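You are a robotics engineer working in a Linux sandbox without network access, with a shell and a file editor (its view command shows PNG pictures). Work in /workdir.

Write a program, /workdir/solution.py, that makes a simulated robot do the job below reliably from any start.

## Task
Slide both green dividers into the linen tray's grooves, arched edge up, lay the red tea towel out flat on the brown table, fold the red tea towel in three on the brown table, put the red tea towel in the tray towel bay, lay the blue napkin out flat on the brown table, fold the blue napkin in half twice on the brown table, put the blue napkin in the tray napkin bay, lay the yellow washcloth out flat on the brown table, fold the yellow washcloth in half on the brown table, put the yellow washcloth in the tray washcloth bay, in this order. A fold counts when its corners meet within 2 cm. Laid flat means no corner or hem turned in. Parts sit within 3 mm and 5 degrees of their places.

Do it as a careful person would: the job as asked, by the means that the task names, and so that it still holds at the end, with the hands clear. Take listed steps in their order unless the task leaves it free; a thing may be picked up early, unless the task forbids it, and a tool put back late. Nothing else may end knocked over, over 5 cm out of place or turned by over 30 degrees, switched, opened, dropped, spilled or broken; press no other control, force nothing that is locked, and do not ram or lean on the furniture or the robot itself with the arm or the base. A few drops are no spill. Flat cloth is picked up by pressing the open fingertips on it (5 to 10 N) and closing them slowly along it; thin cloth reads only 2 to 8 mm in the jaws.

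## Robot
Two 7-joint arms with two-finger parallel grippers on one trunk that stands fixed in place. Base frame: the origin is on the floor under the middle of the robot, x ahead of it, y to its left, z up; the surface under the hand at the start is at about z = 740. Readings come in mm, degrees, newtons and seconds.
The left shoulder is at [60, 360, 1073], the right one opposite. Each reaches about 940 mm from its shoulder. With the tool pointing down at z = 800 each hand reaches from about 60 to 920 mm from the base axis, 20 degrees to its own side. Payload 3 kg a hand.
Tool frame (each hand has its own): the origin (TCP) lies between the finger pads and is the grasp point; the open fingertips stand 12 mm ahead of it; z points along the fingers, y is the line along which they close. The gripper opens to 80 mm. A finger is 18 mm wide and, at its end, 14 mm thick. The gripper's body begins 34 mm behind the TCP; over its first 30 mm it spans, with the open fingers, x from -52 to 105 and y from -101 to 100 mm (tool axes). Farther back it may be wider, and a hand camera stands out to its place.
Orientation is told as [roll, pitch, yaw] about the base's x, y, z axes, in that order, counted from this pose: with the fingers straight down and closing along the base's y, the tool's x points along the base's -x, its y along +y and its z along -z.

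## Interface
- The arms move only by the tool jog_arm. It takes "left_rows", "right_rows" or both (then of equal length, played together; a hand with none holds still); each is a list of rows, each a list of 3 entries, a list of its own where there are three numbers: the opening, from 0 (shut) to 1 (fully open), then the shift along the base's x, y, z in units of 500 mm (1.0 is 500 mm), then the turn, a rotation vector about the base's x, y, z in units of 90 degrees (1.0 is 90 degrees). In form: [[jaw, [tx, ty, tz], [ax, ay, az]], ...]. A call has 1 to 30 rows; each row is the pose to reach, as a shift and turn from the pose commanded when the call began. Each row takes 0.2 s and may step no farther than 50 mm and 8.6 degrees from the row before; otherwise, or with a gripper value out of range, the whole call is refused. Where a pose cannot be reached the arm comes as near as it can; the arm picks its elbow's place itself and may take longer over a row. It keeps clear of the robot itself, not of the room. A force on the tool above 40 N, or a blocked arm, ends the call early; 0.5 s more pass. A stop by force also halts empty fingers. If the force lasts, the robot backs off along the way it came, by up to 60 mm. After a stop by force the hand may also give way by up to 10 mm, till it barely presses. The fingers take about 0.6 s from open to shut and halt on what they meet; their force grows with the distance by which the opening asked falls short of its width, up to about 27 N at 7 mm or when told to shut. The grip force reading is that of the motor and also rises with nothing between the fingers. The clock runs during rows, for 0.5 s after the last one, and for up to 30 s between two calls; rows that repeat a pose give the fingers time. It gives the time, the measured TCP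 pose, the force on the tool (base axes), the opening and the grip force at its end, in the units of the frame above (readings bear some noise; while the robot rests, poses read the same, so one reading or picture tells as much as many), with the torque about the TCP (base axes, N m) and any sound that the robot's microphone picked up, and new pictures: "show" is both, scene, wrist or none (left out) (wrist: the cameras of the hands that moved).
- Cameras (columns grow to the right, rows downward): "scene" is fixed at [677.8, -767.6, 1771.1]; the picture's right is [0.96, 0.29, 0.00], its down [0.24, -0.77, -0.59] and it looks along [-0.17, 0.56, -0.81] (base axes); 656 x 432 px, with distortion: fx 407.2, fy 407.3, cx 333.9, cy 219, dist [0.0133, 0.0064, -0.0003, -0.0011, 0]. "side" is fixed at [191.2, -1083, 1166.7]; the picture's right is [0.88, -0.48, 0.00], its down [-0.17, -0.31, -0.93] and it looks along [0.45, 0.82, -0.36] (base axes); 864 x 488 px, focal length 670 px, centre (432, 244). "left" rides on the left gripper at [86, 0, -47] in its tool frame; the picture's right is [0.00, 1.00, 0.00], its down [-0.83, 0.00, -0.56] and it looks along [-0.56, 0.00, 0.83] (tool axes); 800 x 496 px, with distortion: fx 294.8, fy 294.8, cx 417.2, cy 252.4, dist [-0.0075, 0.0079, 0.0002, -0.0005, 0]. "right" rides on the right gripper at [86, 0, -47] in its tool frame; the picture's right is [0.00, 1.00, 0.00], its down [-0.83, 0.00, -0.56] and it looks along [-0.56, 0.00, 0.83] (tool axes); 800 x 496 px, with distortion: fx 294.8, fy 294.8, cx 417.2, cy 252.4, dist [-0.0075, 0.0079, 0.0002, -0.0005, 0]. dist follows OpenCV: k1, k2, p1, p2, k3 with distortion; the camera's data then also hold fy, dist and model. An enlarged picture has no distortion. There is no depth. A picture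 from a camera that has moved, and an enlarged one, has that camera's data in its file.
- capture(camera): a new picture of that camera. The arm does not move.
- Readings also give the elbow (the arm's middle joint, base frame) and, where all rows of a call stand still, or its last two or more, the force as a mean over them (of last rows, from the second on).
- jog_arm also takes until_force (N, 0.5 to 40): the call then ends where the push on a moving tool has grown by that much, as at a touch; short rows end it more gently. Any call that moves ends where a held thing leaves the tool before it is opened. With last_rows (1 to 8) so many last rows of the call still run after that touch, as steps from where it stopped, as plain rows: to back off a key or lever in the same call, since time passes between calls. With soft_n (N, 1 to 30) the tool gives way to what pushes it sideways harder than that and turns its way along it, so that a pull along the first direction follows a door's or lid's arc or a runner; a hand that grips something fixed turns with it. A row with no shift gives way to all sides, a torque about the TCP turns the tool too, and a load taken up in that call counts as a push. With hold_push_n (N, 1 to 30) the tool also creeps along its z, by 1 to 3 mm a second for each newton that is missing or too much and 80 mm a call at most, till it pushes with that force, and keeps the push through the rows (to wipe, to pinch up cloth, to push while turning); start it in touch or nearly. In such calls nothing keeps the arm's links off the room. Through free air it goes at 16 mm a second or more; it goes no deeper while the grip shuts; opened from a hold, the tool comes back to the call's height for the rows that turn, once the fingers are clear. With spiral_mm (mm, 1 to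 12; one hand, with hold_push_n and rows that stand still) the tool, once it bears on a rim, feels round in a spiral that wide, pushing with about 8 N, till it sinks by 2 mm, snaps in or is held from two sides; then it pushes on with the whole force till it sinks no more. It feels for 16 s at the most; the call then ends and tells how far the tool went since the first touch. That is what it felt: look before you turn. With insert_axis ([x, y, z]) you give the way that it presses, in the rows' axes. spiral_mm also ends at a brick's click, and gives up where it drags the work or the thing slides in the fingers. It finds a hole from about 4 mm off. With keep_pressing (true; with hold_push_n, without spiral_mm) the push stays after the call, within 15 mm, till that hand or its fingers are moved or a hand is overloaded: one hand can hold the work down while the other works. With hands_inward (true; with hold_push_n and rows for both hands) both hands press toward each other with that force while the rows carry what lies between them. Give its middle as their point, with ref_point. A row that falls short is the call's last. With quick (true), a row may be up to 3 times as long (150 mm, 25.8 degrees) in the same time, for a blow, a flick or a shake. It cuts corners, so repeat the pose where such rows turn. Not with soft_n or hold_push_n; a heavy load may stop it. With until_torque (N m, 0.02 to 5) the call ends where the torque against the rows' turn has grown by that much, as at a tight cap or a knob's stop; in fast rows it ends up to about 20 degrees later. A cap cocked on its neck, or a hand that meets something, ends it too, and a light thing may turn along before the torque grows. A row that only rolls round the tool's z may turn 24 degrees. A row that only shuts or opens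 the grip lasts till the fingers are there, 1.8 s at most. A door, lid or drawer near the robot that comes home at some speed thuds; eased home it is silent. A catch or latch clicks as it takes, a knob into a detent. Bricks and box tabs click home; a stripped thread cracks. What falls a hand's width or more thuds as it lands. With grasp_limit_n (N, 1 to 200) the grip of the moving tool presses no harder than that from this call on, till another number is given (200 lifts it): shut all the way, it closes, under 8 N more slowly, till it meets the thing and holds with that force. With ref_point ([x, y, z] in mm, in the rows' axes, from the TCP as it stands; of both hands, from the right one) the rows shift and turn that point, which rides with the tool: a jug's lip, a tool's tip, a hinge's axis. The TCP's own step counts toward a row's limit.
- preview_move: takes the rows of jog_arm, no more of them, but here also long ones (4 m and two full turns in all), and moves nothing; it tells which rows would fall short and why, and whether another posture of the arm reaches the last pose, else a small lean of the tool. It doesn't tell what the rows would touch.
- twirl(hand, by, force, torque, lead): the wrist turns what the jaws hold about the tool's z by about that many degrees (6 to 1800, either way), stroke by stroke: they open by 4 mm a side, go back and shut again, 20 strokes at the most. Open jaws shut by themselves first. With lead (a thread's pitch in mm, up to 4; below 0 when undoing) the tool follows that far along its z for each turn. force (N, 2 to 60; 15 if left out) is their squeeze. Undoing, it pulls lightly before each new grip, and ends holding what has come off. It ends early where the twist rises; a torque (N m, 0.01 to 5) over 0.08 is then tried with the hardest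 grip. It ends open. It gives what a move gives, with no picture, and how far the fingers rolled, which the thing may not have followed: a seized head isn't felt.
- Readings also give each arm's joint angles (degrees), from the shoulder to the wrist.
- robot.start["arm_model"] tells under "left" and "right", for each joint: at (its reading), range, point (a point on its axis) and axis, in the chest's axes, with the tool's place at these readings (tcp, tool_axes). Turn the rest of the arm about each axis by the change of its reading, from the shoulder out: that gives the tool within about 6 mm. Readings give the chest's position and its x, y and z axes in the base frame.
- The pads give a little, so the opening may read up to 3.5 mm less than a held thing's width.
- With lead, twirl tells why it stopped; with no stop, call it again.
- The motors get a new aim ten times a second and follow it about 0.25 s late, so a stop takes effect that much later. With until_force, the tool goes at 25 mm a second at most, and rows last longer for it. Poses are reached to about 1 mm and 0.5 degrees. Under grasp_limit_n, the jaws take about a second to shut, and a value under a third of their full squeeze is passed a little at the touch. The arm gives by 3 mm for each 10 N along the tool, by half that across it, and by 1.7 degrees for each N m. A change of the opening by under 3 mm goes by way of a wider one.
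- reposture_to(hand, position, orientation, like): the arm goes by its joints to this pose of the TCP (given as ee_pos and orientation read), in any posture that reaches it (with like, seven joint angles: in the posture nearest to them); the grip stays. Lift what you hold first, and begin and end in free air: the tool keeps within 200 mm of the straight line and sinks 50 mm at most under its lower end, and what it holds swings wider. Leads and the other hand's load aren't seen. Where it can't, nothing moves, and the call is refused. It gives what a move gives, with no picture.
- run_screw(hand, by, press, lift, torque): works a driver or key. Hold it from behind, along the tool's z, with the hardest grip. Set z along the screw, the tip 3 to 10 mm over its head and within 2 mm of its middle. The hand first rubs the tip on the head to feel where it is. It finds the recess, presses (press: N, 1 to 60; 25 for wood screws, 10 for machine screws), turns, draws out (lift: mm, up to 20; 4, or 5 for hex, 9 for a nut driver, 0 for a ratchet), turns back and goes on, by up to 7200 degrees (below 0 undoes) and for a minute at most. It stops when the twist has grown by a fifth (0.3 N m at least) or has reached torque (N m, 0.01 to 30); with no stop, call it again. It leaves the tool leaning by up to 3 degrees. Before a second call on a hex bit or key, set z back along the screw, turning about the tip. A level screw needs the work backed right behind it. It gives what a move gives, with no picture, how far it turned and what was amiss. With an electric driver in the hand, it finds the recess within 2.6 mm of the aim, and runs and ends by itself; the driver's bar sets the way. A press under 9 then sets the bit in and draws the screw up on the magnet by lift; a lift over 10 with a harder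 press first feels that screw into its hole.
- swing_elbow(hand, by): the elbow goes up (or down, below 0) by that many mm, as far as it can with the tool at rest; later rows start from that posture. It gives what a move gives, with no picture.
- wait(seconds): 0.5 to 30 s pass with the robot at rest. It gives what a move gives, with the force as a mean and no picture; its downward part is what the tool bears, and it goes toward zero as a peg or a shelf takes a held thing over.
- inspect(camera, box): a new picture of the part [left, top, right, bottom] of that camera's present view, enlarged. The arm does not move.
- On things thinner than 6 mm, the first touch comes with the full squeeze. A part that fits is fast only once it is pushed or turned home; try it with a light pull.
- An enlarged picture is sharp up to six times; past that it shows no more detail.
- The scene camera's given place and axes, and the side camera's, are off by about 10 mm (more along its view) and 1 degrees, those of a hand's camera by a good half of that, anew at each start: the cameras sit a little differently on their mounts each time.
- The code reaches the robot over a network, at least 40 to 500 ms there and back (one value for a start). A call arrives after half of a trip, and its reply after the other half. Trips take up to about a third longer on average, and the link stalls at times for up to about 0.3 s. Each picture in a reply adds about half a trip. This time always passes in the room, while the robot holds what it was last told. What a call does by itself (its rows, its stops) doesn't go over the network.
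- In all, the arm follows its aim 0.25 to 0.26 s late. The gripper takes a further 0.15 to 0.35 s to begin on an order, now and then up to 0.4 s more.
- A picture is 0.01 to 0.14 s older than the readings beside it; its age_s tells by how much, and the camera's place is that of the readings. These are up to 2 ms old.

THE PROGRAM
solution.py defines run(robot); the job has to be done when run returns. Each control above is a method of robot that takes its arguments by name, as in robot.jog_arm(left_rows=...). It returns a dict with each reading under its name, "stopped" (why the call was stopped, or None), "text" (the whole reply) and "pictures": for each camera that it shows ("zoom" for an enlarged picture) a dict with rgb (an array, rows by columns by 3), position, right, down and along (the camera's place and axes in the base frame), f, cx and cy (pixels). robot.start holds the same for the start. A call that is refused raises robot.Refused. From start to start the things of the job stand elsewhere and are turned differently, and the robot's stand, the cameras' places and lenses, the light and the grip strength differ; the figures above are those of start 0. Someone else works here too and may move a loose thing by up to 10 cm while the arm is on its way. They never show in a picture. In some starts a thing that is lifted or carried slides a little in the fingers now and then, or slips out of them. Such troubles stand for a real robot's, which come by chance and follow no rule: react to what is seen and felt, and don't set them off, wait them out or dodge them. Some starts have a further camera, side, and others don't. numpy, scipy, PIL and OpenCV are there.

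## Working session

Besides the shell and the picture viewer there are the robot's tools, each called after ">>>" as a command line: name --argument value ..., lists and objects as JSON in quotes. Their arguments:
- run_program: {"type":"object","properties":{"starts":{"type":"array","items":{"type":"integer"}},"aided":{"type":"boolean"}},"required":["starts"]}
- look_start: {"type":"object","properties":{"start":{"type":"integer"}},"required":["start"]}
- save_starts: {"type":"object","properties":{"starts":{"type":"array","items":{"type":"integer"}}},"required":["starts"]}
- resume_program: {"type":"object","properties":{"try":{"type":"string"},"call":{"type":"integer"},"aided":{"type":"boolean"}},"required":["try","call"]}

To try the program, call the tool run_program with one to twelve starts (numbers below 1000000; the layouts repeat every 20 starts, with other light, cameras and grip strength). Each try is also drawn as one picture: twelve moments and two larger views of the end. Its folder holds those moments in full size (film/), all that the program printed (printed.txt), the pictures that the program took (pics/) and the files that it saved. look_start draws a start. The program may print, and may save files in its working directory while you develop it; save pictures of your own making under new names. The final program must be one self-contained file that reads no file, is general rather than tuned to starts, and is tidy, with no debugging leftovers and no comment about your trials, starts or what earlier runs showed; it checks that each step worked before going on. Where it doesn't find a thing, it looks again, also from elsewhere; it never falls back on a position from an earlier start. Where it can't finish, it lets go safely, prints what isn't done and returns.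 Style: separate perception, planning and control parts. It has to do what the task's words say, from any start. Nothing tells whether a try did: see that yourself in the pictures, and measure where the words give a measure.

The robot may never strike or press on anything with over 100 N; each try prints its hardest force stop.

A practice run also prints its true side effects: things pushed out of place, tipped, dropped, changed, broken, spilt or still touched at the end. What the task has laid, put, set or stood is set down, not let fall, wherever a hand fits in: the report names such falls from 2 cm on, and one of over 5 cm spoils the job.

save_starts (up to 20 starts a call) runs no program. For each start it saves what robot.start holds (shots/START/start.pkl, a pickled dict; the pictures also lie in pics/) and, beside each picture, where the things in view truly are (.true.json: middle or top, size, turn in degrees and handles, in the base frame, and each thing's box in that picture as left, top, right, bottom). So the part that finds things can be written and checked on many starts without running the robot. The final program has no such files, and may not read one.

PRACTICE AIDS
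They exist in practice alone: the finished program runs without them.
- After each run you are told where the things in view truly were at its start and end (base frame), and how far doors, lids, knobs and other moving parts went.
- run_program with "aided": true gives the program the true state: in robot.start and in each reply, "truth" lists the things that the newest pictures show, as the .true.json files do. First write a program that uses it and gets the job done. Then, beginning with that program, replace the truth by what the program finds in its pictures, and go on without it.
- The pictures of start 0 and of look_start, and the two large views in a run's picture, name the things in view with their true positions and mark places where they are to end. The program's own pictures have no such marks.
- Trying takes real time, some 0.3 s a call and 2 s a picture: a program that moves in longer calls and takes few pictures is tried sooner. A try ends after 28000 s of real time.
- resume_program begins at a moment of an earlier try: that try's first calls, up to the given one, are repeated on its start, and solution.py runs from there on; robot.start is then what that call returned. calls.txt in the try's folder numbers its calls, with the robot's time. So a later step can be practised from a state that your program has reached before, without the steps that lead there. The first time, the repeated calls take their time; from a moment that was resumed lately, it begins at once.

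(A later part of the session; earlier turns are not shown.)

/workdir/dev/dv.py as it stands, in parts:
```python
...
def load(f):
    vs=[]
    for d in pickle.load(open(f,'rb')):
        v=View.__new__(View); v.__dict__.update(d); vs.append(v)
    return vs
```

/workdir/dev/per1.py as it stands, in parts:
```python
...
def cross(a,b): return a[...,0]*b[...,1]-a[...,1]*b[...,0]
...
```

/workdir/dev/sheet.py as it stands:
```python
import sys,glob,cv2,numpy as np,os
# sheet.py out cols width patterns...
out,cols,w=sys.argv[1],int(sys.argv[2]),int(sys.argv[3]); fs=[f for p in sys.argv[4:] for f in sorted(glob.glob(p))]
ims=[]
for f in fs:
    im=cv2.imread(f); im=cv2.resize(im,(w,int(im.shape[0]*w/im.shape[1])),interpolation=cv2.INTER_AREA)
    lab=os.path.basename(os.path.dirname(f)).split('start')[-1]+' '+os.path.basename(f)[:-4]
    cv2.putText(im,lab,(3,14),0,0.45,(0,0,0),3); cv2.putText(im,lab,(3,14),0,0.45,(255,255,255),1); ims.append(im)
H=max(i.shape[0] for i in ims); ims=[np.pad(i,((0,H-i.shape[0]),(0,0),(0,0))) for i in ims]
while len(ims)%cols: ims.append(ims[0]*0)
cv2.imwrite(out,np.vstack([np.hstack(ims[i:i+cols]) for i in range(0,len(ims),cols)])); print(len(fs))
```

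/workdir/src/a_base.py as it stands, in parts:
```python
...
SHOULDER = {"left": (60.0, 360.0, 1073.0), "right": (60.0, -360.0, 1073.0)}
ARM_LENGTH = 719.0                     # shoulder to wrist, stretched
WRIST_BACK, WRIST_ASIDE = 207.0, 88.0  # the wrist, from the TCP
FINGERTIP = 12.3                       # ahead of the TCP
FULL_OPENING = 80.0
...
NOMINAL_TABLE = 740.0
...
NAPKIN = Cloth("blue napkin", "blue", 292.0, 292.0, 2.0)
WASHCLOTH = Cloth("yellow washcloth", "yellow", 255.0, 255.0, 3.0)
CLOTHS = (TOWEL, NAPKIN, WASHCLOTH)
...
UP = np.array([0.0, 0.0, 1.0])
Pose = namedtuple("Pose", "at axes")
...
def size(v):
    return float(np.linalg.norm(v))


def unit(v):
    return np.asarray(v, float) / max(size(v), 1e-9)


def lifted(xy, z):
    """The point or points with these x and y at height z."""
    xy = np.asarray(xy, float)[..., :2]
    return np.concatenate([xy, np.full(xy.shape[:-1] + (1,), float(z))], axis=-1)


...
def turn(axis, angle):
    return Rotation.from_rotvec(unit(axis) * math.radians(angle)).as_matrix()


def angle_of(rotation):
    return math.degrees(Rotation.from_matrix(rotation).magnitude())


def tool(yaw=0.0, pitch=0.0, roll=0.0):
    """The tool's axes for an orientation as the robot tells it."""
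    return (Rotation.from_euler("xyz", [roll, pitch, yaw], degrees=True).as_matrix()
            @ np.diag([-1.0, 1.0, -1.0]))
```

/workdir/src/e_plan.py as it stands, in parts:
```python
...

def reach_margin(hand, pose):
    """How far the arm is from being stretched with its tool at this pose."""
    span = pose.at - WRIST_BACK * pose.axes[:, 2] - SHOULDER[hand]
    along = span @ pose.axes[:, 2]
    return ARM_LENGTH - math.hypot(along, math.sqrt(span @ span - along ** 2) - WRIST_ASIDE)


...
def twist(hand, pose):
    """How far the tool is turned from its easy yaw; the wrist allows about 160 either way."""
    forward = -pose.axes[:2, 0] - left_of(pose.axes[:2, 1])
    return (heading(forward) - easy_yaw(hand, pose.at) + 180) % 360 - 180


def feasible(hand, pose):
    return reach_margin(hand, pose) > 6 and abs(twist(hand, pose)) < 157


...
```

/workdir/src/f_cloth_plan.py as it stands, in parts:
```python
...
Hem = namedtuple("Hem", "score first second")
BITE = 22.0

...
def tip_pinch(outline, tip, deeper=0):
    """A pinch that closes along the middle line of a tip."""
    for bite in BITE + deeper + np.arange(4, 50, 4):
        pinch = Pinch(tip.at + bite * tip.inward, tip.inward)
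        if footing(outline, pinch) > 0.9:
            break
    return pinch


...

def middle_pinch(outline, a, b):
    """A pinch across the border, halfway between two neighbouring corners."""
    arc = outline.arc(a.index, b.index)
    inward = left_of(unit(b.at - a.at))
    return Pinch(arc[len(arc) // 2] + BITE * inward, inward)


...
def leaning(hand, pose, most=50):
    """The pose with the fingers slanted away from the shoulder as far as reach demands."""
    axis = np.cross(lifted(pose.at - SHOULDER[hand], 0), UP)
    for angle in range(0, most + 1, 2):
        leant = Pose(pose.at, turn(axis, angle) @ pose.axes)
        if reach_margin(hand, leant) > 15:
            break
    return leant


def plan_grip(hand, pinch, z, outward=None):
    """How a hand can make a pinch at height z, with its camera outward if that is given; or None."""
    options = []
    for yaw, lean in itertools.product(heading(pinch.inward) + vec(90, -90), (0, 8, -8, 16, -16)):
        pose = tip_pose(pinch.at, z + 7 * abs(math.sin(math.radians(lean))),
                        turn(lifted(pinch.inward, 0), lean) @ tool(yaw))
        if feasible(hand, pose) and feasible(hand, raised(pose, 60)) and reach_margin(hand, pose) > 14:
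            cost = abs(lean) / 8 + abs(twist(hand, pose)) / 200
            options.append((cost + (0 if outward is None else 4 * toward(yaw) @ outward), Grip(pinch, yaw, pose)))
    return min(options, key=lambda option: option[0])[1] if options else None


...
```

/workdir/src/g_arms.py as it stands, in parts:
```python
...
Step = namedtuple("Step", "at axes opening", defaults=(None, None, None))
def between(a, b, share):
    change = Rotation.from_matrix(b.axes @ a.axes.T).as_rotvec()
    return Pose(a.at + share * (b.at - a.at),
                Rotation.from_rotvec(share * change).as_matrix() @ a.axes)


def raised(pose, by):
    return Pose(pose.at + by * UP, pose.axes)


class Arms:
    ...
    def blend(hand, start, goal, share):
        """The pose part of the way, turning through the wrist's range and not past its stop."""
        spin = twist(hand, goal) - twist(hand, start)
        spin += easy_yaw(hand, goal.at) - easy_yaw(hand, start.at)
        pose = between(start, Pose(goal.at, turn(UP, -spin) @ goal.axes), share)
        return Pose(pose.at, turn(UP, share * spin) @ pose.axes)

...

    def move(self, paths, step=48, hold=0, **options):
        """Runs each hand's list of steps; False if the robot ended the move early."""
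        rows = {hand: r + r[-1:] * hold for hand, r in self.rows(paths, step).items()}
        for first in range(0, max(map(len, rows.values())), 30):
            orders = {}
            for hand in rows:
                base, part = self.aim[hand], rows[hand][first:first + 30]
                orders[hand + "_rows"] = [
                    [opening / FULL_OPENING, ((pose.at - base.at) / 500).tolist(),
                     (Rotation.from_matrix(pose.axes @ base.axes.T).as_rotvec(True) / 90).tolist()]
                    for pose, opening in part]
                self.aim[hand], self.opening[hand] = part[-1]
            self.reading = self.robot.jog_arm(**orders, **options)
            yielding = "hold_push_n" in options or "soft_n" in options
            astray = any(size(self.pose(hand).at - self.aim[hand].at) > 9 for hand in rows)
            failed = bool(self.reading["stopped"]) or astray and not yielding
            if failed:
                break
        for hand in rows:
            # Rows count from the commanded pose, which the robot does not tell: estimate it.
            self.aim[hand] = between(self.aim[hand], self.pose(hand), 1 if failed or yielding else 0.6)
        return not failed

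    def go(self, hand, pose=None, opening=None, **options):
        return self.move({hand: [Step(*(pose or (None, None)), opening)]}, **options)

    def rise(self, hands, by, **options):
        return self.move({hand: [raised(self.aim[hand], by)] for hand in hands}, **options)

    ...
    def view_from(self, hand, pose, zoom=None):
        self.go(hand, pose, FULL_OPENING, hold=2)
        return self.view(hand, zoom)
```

View /workdir/v/a.png

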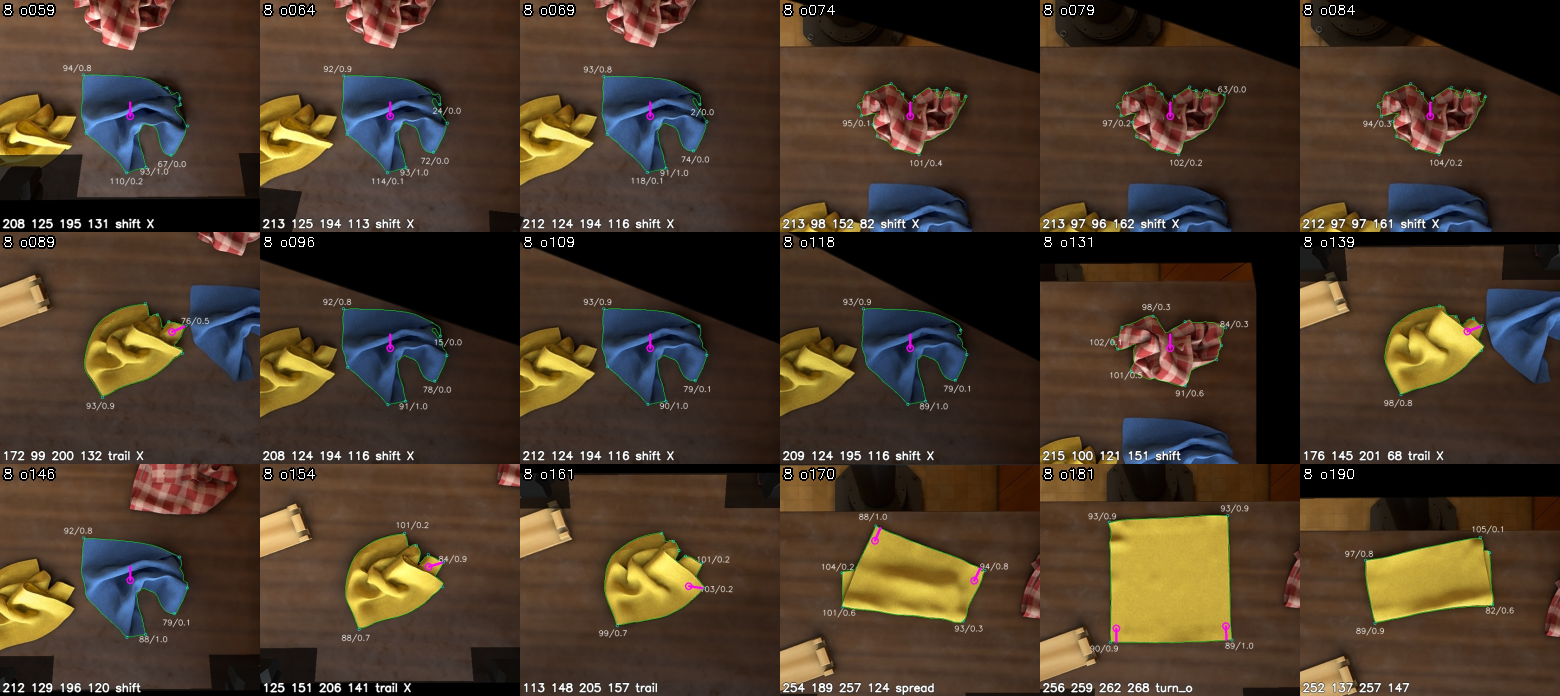

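```bash
cd /workdir && python3 -c "
import pickle,numpy as np
s=pickle.load(open('shots/0/start.pkl','rb'))
m=s['arm_model']
print(m.keys())
for h in ('left','right'):
    print(h, {k:v for k,v in m[h].items() if k!='joints'} if isinstance(m[h],dict) else '')
    for j in (m[h]['joints'] if 'joints' in m[h] else []): print('  ',j)
"; sed -n '/^scene/,$p' runs/009_start10/log.txt | grep -n "" | sed -n '36,52p' | cut -c1-330; sed -n '/^scene/,$p' runs/009_start8/log.txt | grep -A14 "LOOK yellow area 1.06" | cut -c1-330
```

```text
dict_keys(['left', 'right'])
left {'at': [7.27, -3.64, 7.22, 120.55, 0.51, 63.07, 14.26], 'range': [[-164.0, 164.0], [-99.0, 99.0], [-164.0, 164.0], [6.0, 174.0], [-164.0, 164.0], [-33.0, 179.0], [-209.0, 119.0]], 'point': [[60.0, 360.0, 0.0], [60.0, 360.0, 0.0], [40.1, 362.5, 315.4], [119.8, 341.9, 320.6], [487.7, 247.8, 220.2], [487.7, 247.8, 220.2], [573.0, 226.1, 113.2]], 'axis': [[0.0, 0.0, -1.0], [0.1265, 0.992, 0.0], [0.063, -0.008, -0.998], [0.2499, 0.9682, 0.008], [-0.8641, 0.2193, 0.453], [0.246, 0.9693, 0.0], [0.0, 0.0, 1.0]], 'slides': [False, False, False, False, False, False, False], 'tcp': [573.0, 226.1, 13.2], 'tool_axes': [[-1.0, -0.0004, 0.0], [-0.0004, 1.0, 0.0], [0.0, 0.0, -1.0]]}
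right {'at': [15.58, -5.97, 5.4, 131.23, 0.69, 54.72, 20.53], 'range': [[-164.0, 164.0], [-99.0, 99.0], [-164.0, 164.0], [6.0, 174.0], [-164.0, 164.0], [-33.0, 179.0], [-209.0, 119.0]], 'point': [[60.0, -360.0, 0.0], [60.0, -360.0, 0.0], [28.3, -368.8, 314.3], [104.9, -339.4, 322.8], [442.7, -211.7, 168.4], [442.7, -211.7, 168.4], [525.1, -180.8, 61.4]], 'axis': [[0.0, 0.0, 1.0], [-0.2686, 0.9633, 0.0], [-0.1002, -0.0279, 0.9946], [-0.3576, 0.9338, -0.0098], [0.7643, 0.2866, -0.5776], [-0.3511, 0.9363, 0.0], [0.0, 0.0, -1.0]], 'slides': [False, False, False, False, False, False, False], 'tcp': [525.1, -180.8, -38.6], 'tool_axes': [[-1.0, -0.0004, 0.0], [-0.0004, 1.0, 0.0], [0.0, 0.0, -1.0]]}
36:[95] work<pinch t=216.6  l:[431.8,272.0,883.3][0.0,-0.1,-175.5] F[-0.7 -0.9  0.4] w36.1 r:[417.6,-29.3,883.4][-0.1,-0.1,24.2] F[-1.  -0.8 -0.7] w36.6
37:[96] pinch<spread t=218.5  l:[431.7,271.7,761.7][0.0,-0.1,-175.4] F[0. 1. 0.] w36.1 r:[415.5,-29.7,762.6][-0.1,-0.1,24.2] F[-0.1  0.4  0.4] w36.6
38:[97] pinch<spread t=228.0 hold inse  l:[432.5,271.6,754.3][0.2,-0.2,-175.4] F[-0.7 -2.1  1.6] w2.1 r:[416.5,-28.1,755.5][0.2,0.0,24.5] F[-1.5  0.6  7.5] w6.7
39:   PINCH spread True [2.1, 6.7]
40:[98] carry<spread t=232.0  l:[778.3,264.6,1060.6][6.7,34.5,-167.9] F[-0.2  0.1  0.3] w2.1 r:[777.9,-27.4,1060.7][-19.2,-29.8,34.9] F[0.8 1.2 0.2] w2.1
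41:[99] spread<open_out t=233.5 unti STOP in row 4 (left hand): the force on the tool changed by as much as w l:[778.2,271.6,1061.3][6.9,34.5,-167.9] F[ 1.  -3.5 -0.4] w2.1 r:[776.5,-32.7,1061.1][-19.2,-29.9,35.1] F[ 0.2  3.5 -0.2] w1.8
42:[100] carry<spread t=238.0  l:[343.7,270.4,756.8][0.0,0.5,-169.5] F[ 0.2 -4.   0.2] w2.1 r:[345.1,-31.0,758.2][-0.3,0.0,30.2] F[-0.1  2.7  2.5] w2.3
43:[101] let_go<let_go t=239.4  l:[344.0,270.8,756.7][-0.1,0.1,-169.8] F[-0.3 -0.1  0.6] w36.1 r:[345.7,-31.9,758.4][-0.3,0.0,30.2] F[ 0.4 -0.2 -0.1] w36.0
44:[102] let_go<let_go t=241.1  l:[324.4,271.6,794.9][-0.1,0.1,-169.7] F[ 0.2 -0.6  0.8] w36.1 r:[325.1,-31.4,810.4][-0.3,0.0,30.2] F[ 0.2  0.4 -0.4] w36.0 left hand out of reach, approached as far as the arm canrow 3 (row 3: joint 4 at its end (1 is at the shoulder); short by 14.0 mm and 0.0 degrees)
45:[103] work<view_of t=242.5  l:[326.9,269.6,798.7][-0.1,0.4,-167.9] F[-0.2 -1.1  1. ] w79.8 r:[324.5,-52.8,823.4][-0.3,0.0,30.4] F[ 0.4 -0.3 -0.7] w80.1 left hand out of reach, approached as far as the arm canrow 1 (row 1: the arm would meet the robot's body; short by 16.0 mm and 6.0 degrees)
46:[104] inspect view_of<look
47:[105] work<view_of t=243.9  l:[326.8,270.0,798.7][-0.1,0.4,-167.9] F[-0.1  0.1 -0.2] w79.8 r:[325.1,-72.9,836.0][-0.3,-0.1,31.3] F[-0.2  0.6 -0.4] w80.1 left hand out of reach, approached as far as the arm canrow 1 (row 1: the arm would meet the robot's body; short by 17.0 mm and 8.0 degrees)
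48:[106] inspect view_of<look
49:[107] work<view_of t=245.8  l:[326.9,269.5,798.8][-0.1,0.4,-167.9] F[ 0.1 -0.5  0.2] w79.8 r:[322.6,-110.4,858.2][-0.1,0.1,32.4] F[-0.2  0.2 -0.4] w80.1 left hand out of reach, approached as far as the arm canrow 1 (row 1: joint 4 at its end (1 is at the shoulder); short by 35.0 mm and 7.0 degrees)
50:[108] inspect view_of<look
51:[109] work<view_of t=247.3  l:[326.9,269.5,798.8][-0.1,0.4,-167.9] F[-0.4  0.3 -0.2] w79.8 r:[320.4,-127.3,868.7][-0.2,0.3,33.3] F[ 0.3 -0.2  0.1] w80.1 left hand out of reach, approached as far as the arm canrow 1 (row 1: the arm would meet the robot's body; short by 18.0 mm and 8.0 degrees)
52:[110] inspect view_of<look
   LOOK yellow area 1.065 sides [256, 259, 262, 268] true [0.93, 0.94, 1.0, 0.91] hems [0.91, 0.9, 0.88] at [468.1 100.7]
   TRUTH {'centre': [467.0, 101.0, 743.0], 'corners': [[331.0, 222.0, 747.0], [345.0, -30.0, 744.0], [600.0, -26.0, 743.0], [596.0, 232.0, 743.0]], 'top_z': 752.0}
[182] work<pinch t=342.1  l:[589.1,220.9,884.5][0.0,0.0,-87.0] F[ 0.4  0.5 -0.3] w39.5 r:[596.2,-17.8,885.2][-0.1,0.0,89.8] F[0.2 0.3 0.2] w40.0
[183] pinch<turn_over t=344.6  l:[587.2,220.3,763.0][0.0,0.0,-87.0] F[ 0.6 -0.4  0.6] w39.5 r:[590.0,-16.2,759.3][-0.1,0.0,89.8] F[-0.7  0.3  0.1] w40.0
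[184] pinch<turn_over t=349.1 hold inse STOP in row 8 (right hand): the held thing left the tool; the commanded  l:[589.2,219.6,756.0][-0.1,-0.3,-87.2] F[-0.5 -0.2  3.4] w10.3 r:[591.6,-14.0,756.3][0.0,0.0,90.0] F[-0.7  0.1  3.6] w11.4
[185] pinch<turn_over t=354.9  l:[589.2,219.6,756.4][-0.1,-0.4,-87.2] F[-1.  -0.8  3.3] w3.4 r:[591.1,-13.7,756.7][0.1,-0.2,90.0] F[-0.5  1.   3.2] w3.8
   PINCH turn_over True [3.4, 3.8]
[186] carry<turn_over t=359.6  l:[360.3,216.6,761.6][0.3,0.0,-87.0] F[ 1.1 -0.9  7.6] w3.6 r:[373.9,-19.2,761.0][-0.1,-0.2,90.0] F[0.3 1.5 4.4] w3.8
[187] let_go<let_go t=362.3  l:[360.2,216.0,763.5][0.3,-0.1,-87.1] F[-0.5 -0.6  0.9] w40.5 r:[373.8,-18.7,761.9][0.0,-0.1,90.0] F[ 0.7 -0.7 -0.6] w39.5
[188] let_go<let_go t=363.8  l:[359.9,216.4,868.9][0.2,0.1,-87.0] F[-0.3  0.3 -0.3] w40.5 r:[372.7,-20.7,868.9][0.0,-0.1,90.0] F[ 0.9 -0.8  0.8] w39.5
[189] work<view_of t=367.1  l:[547.8,102.9,1159.2][0.1,24.1,0.1] F[ 0.2 -0.2  0.5] w79.9 r:[300.1,-477.7,1089.4][0.0,0.1,44.9] F[ 1.1 -0.6  0. ] w79.5
[190] inspect view_of<look
   LOOK yellow area 0.570 sides [252, 137, 257, 147] true [0.79, 0.86, 0.55, 0.07] hems [0.66, 0.58, 0.02] at [405.9  97.4]
   TRUTH {'centre': [406.0, 97.0, 747.0], 'corners': [[316.0, 208.0, 743.0], [365.0, -36.0, 753.0], [494.0, -19.0, 744.0], [458.0, 231.0, 744.0]], 'top_z': 759.0}
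```

```bash
cd /workdir && grep -h "left the" runs/009_start*/log.txt runs/00[3-7]_start*/log.txt 2>/dev/null | grep -v "insert\|lift<" | sed -E 's/STOP.*tool;?//; s/\[[-0-9.,]*\]\[[-0-9.,]*\]//g' | cut -c1-170 | head -30; grep -h -B3 -A2 "^\[146\]\|^\[155\]" runs/009_start2/log.txt | cut -c1-260; python3 dev/sheet.py v/a.png 4 400 runs/009_start8/f*.jpg runs/009_start2/f*.jpg
```

```text
[146] carry<shift t=240.4  the commanded p l: F[-1.8  1.4  3.2] w0.0
[155] carry<trail t=259.4  the commanded  l: F[-0.7 -0.3  0.5] w0.1
[173] pinch<spread t=313.0 hold inse  the commanded  l: F[-1.3 -1.2  3.6] w4.0 r: F[-0.2  0.5  6.5] w5.3
[184] pinch<turn_over t=349.1 hold inse  the commanded  l: F[-0.5 -0.2  3.4] w10.3 r: F[-0.7  0.1  3.6] w11.4
[38] lift t=96.5 stopped in row 4 (left hand): the held thing left the tool; the comman l:[488.1, 273.7, 826.6] [0.3, -0.6, -70.6] F[-1.7, -0.6, 2.2] w0.0
[69] pinch t=179.1 stopped in row 9 (left hand): the held thing left the tool; the comman l:[595.9, 329.4, 754.1] [0.3, 0.5, -139.4] F[-0.26, -0.16, 6.43] w6.2 r:[429.9, 
[54] carry t=75.7 stopped in row 1 (right hand): the held thing left the tool; the comma r:[660.0, -146.6, 855.4] [0.1, 0.0, 110.1] F[0.8, -1.5, 0.7] w0.0
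[144] pinch<shift t=235.5  l:[661.6,347.4,764.8][0.1,-0.1,-90.0] F[-0.6 -0.5  4. ] w35.7
[145] pinch<shift t=238.9 hold inse  l:[678.1,347.6,756.5][-0.2,-0.2,-89.9] F[-1.9  0.   7.6] w7.5
   PINCH shift True [7.5]
[146] carry<shift t=240.4 STOP in row 5 (left hand): the held thing left the tool; the commanded p l:[678.1,348.3,897.1][0.4,-0.2,-89.8] F[-1.8  1.4  3.2] w0.0
[147] carry<shift t=241.4  l:[681.2,347.3,828.4][0.2,-0.2,-89.9] F[-0.3  0.7  0.3] w0.0
[148] let_go<let_go t=242.8  l:[681.3,347.3,827.3][0.2,-0.1,-89.9] F[0.5 0.5 0.1] w36.4
--
[153] pinch<trail t=253.3  l:[694.1,215.9,763.4][0.0,0.0,20.4] F[-0.1 -0.3  1.8] w36.7
[154] pinch<trail t=256.9 hold inse  l:[701.1,200.1,760.3][0.1,-0.4,20.5] F[0.7 2.  6.7] w1.9
   PINCH trail True [1.9]
[155] carry<trail t=259.4 STOP in row 10 (left hand): the held thing left the tool; the commanded  l:[670.7,156.0,1016.5][-0.2,0.2,2.9] F[-0.7 -0.3  0.5] w0.1
[156] carry<trail t=260.8  l:[671.9,159.1,828.3][-0.2,0.2,3.4] F[0.8 0.2 1.2] w0.1
[157] let_go<let_go t=263.1  l:[671.7,159.1,827.2][-0.2,0.2,3.4] F[ 0.5 -0.6 -0.1] w35.9
6
```

View /workdir/v/a.png

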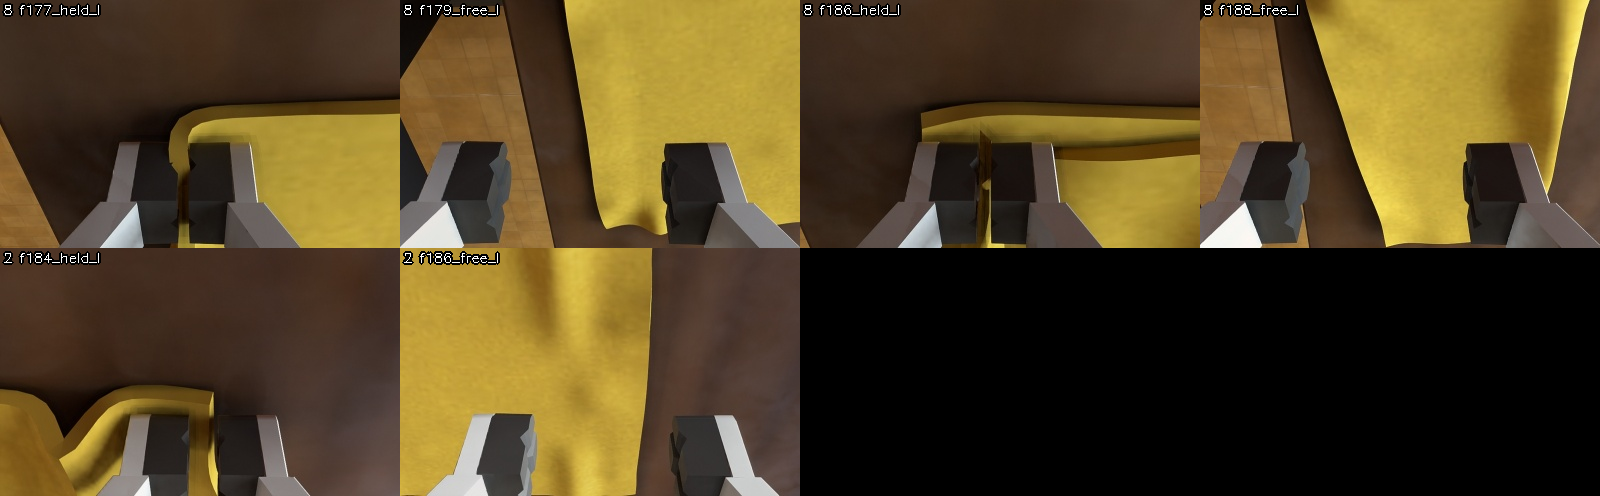

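```bash
cd /workdir && python3 - <<'EOF'
import re
def sub(f,a,b,n=1):
    s=open(f).read(); assert s.count(a)>=1,(f,a); open(f,'w').write(s.replace(a,b) if n==0 else s.replace(a,b,n))
sub('src/a_base.py','''ARM_LENGTH = 719.0                     # shoulder to wrist, stretched
''','''ARM_LENGTH, ARM_FOLDED = 719.0, 240.0  # shoulder to wrist, at the most and at the least
''')
sub('src/a_base.py','''"yellow", 255.0, 255.0, 3.0)''','''"yellow", 260.0, 260.0, 3.5)''')
sub('src/e_plan.py','''def reach_margin(hand, pose):
    """How far the arm is from being stretched with its tool at this pose."""
    span = pose.at - WRIST_BACK * pose.axes[:, 2] - SHOULDER[hand]
    along = span @ pose.axes[:, 2]
    return ARM_LENGTH - math.hypot(along, math.sqrt(span @ span - along ** 2) - WRIST_ASIDE)
''','''def stretch(hand, pose):
    """The distance from shoulder to wrist with the tool at this pose."""
    span = pose.at - WRIST_BACK * pose.axes[:, 2] - SHOULDER[hand]
    along = span @ pose.axes[:, 2]
    return math.hypot(along, math.sqrt(max(span @ span - along ** 2, 0)) - WRIST_ASIDE)


def reach_margin(hand, pose):
    return ARM_LENGTH - stretch(hand, pose)


def within_reach(hand, pose):
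    """The pose, moved in or out at its height if the arm cannot stretch or fold that far."""
    outward = unit(lifted(pose.at - WRIST_BACK * pose.axes[:, 2] - SHOULDER[hand], 0))
    for _ in range(8):
        now = stretch(hand, pose)
        pose = Pose(pose.at + outward * (np.clip(now, ARM_FOLDED - 6, ARM_LENGTH - 4) - now), pose.axes)
    return pose
''')
sub('src/e_plan.py','''    return reach_margin(hand, pose) > 6 and abs(twist(hand, pose)) < 157
''','''    return ARM_FOLDED < stretch(hand, pose) < ARM_LENGTH - 6 and abs(twist(hand, pose)) < 157
''')
sub('src/f_cloth_plan.py','''    """The pose with the fingers slanted away from the shoulder as far as reach demands."""
    axis = np.cross(lifted(pose.at - SHOULDER[hand], 0), UP)
    for angle in range(0, most + 1, 2):
        leant = Pose(pose.at, turn(axis, angle) @ pose.axes)
        if reach_margin(hand, leant) > 15:
            break
''','''    """The pose with the fingers slanted from or toward the shoulder as far as reach demands."""
    axis = np.cross(lifted(pose.at - SHOULDER[hand], 0), UP) * np.sign(stretch(hand, pose) - ARM_LENGTH / 2)
    for angle in range(0, most + 1, 2):
        leant = Pose(pose.at, turn(axis, angle) @ pose.axes)
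        if ARM_FOLDED < stretch(hand, leant) < ARM_LENGTH - 15:
            break
''')
sub('src/f_cloth_plan.py','feasible(hand, raised(pose, 60)) and ','')
sub('src/f_cloth_plan.py','BITE = 22.0','BITE = 30.0')
sub('src/f_cloth_plan.py','''def middle_pinch(outline, a, b):''','''def middle_pinch(outline, a, b, deeper=0):''')
sub('src/f_cloth_plan.py','''arc[len(arc) // 2] + BITE * inward''','''arc[len(arc) // 2] + (BITE + deeper) * inward''')
sub('src/f_cloth_plan.py','''BITE + deeper + np.arange(4, 50, 4)''','''BITE + deeper + np.arange(2, 50, 4)''')
s=open('src/g_arms.py').read()
a=s.index('        return Pose(pose.at, turn(UP, share * spin) @ pose.axes)'); b=s.index('    def move(')
s=s[:a]+'''        return within_reach(hand, Pose(pose.at, turn(UP, share * spin) @ pose.axes))

    def rows(self, paths, step):
        """For each hand, a pose and an opening per row; the hands pass their steps together."""
        rows = {hand: [(self.aim[hand], self.opening[hand])] for hand in paths}
        for steps in zip(*paths.values()):
            legs, count = {}, 1
            for hand, (at, axes, opening) in zip(paths, (Step(*s) for s in steps)):
                start, before = rows[hand][-1]
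                goal = Pose(start.at if at is None else at, start.axes if axes is None else axes)
                way = [self.blend(hand, start, goal, share) for share in np.linspace(0, 1, 21)]
                for a, b in zip(way, way[1:]):
                    count = max(count, math.ceil(20 * size(b.at - a.at) / step),
                                math.ceil(20 * angle_of(b.axes @ a.axes.T) / 8.3))
                legs[hand] = (start, goal, before if opening is None else opening)
            for hand, (start, goal, opening) in legs.items():
                for k in range(1, count + 1):
                    pose, last = self.blend(hand, start, goal, k / count), rows[hand][-1][0]
                    parts = math.ceil(size(pose.at - last.at) / 49.5)
                    rows[hand].append((pose if parts < 2 else between(last, pose, 1 / parts), opening))
        return {hand: hand_rows[1:] for hand, hand_rows in rows.items()}

'''+s[b:]
s=s.replace('''    def go(self, hand,''','''    def travel(self, paths, **options):
        """A move through free air; a hand that stalls goes on alone, or else by its joints."""
        if self.move(paths, **options):
            return True
        for hand, path in paths.items():
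            goal = Step(*path[-1])
            if not self.move({hand: [goal]}, **options) and not self.reposture(hand, goal):
                return False
        return True

    def reposture(self, hand, pose):
        self.rise([hand], max(NOMINAL_TABLE + 160 - self.aim[hand].at[2], 0))
        angles = Rotation.from_matrix(pose.axes @ tool().T).as_euler("xyz", degrees=True)
        try:
            self.reading = self.robot.reposture_to(hand=hand, position=pose.at.tolist(), orientation=angles.tolist(),
                                                   like=self.robot.start[hand + "_joint angles"])
        except self.robot.Refused:
            return False
        self.aim[hand] = self.pose(hand)
        return size(self.aim[hand].at - pose.at) < 9

    def go(self, hand,''')
s=s.replace('''        self.go(hand, pose, FULL_OPENING, hold=2)
''','''        self.travel({hand: [Step(*pose, FULL_OPENING)]}, hold=2)
''')
open('src/g_arms.py','w').write(s)
EOF
python3 - <<'EOF'
import pickle
s=pickle.load(open('/workdir/shots/0/start.pkl','rb')); print([k for k in s])
EOF
grep -n "class Tray" -A28 src/c_rigid.py
```

```text
['stopped', 'text', 't', 'left_ee_pos', 'left_orientation', 'left_contact_force', 'left_ft_torque', 'left_gripper_width', 'left_finger_force', 'left_joint angles', 'left_elbow', 'right_ee_pos', 'right_orientation', 'right_contact_force', 'right_ft_torque', 'right_gripper_width', 'right_finger_force', 'right_joint angles', 'right_elbow', 'chest position', 'chest axes', 'pictures', 'arm_model']
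17:class Tray:
18-    """The tray's middle and the heading of its length, from towel bay to washcloth bay."""
19-
20-    def __init__(self, middle, angle):
21-        self.middle, self.angle = np.asarray(middle, float), angle
22-        self.along, self.across = toward(angle), toward(angle + 90)
23-
24-    def place(self, local):
25-        return self.middle + np.asarray(local, float) @ np.array([self.along, self.across])
26-
27-    def groove(self, side):
28-        return self.place((side * GROOVE_AT, 0))
29-
30-    def bay(self, index):
31-        return self.place(((index - 1) * BAY_PITCH, 0))
32-
33-
34-def tray_edges(ribs):
35-    """Spots on the rim's edges in the tray's frame, each with the way into the bright wood."""
36-    rows = []
37-    for side in (-1, 1):
38-        rows += [(a, side * TRAY_WIDTH / 2, 0, -side) for a in np.linspace(-280, 280, 41)]
39-        rows += [(side * TRAY_LENGTH / 2, b, -side, 0) for b in np.linspace(-145, 145, 21)]
40-    if ribs:
41-        for groove, flank, end in itertools.product((-1, 1), repeat=3):
42-            rows += [(groove * GROOVE_AT + flank * RIB_OUTSIDE, end * b, -flank, 0)
43-                     for b in np.linspace(140.5, 143, 4)]
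44-    return np.array(rows).reshape(-1, 2, 2).transpose(1, 0, 2)
45-
```

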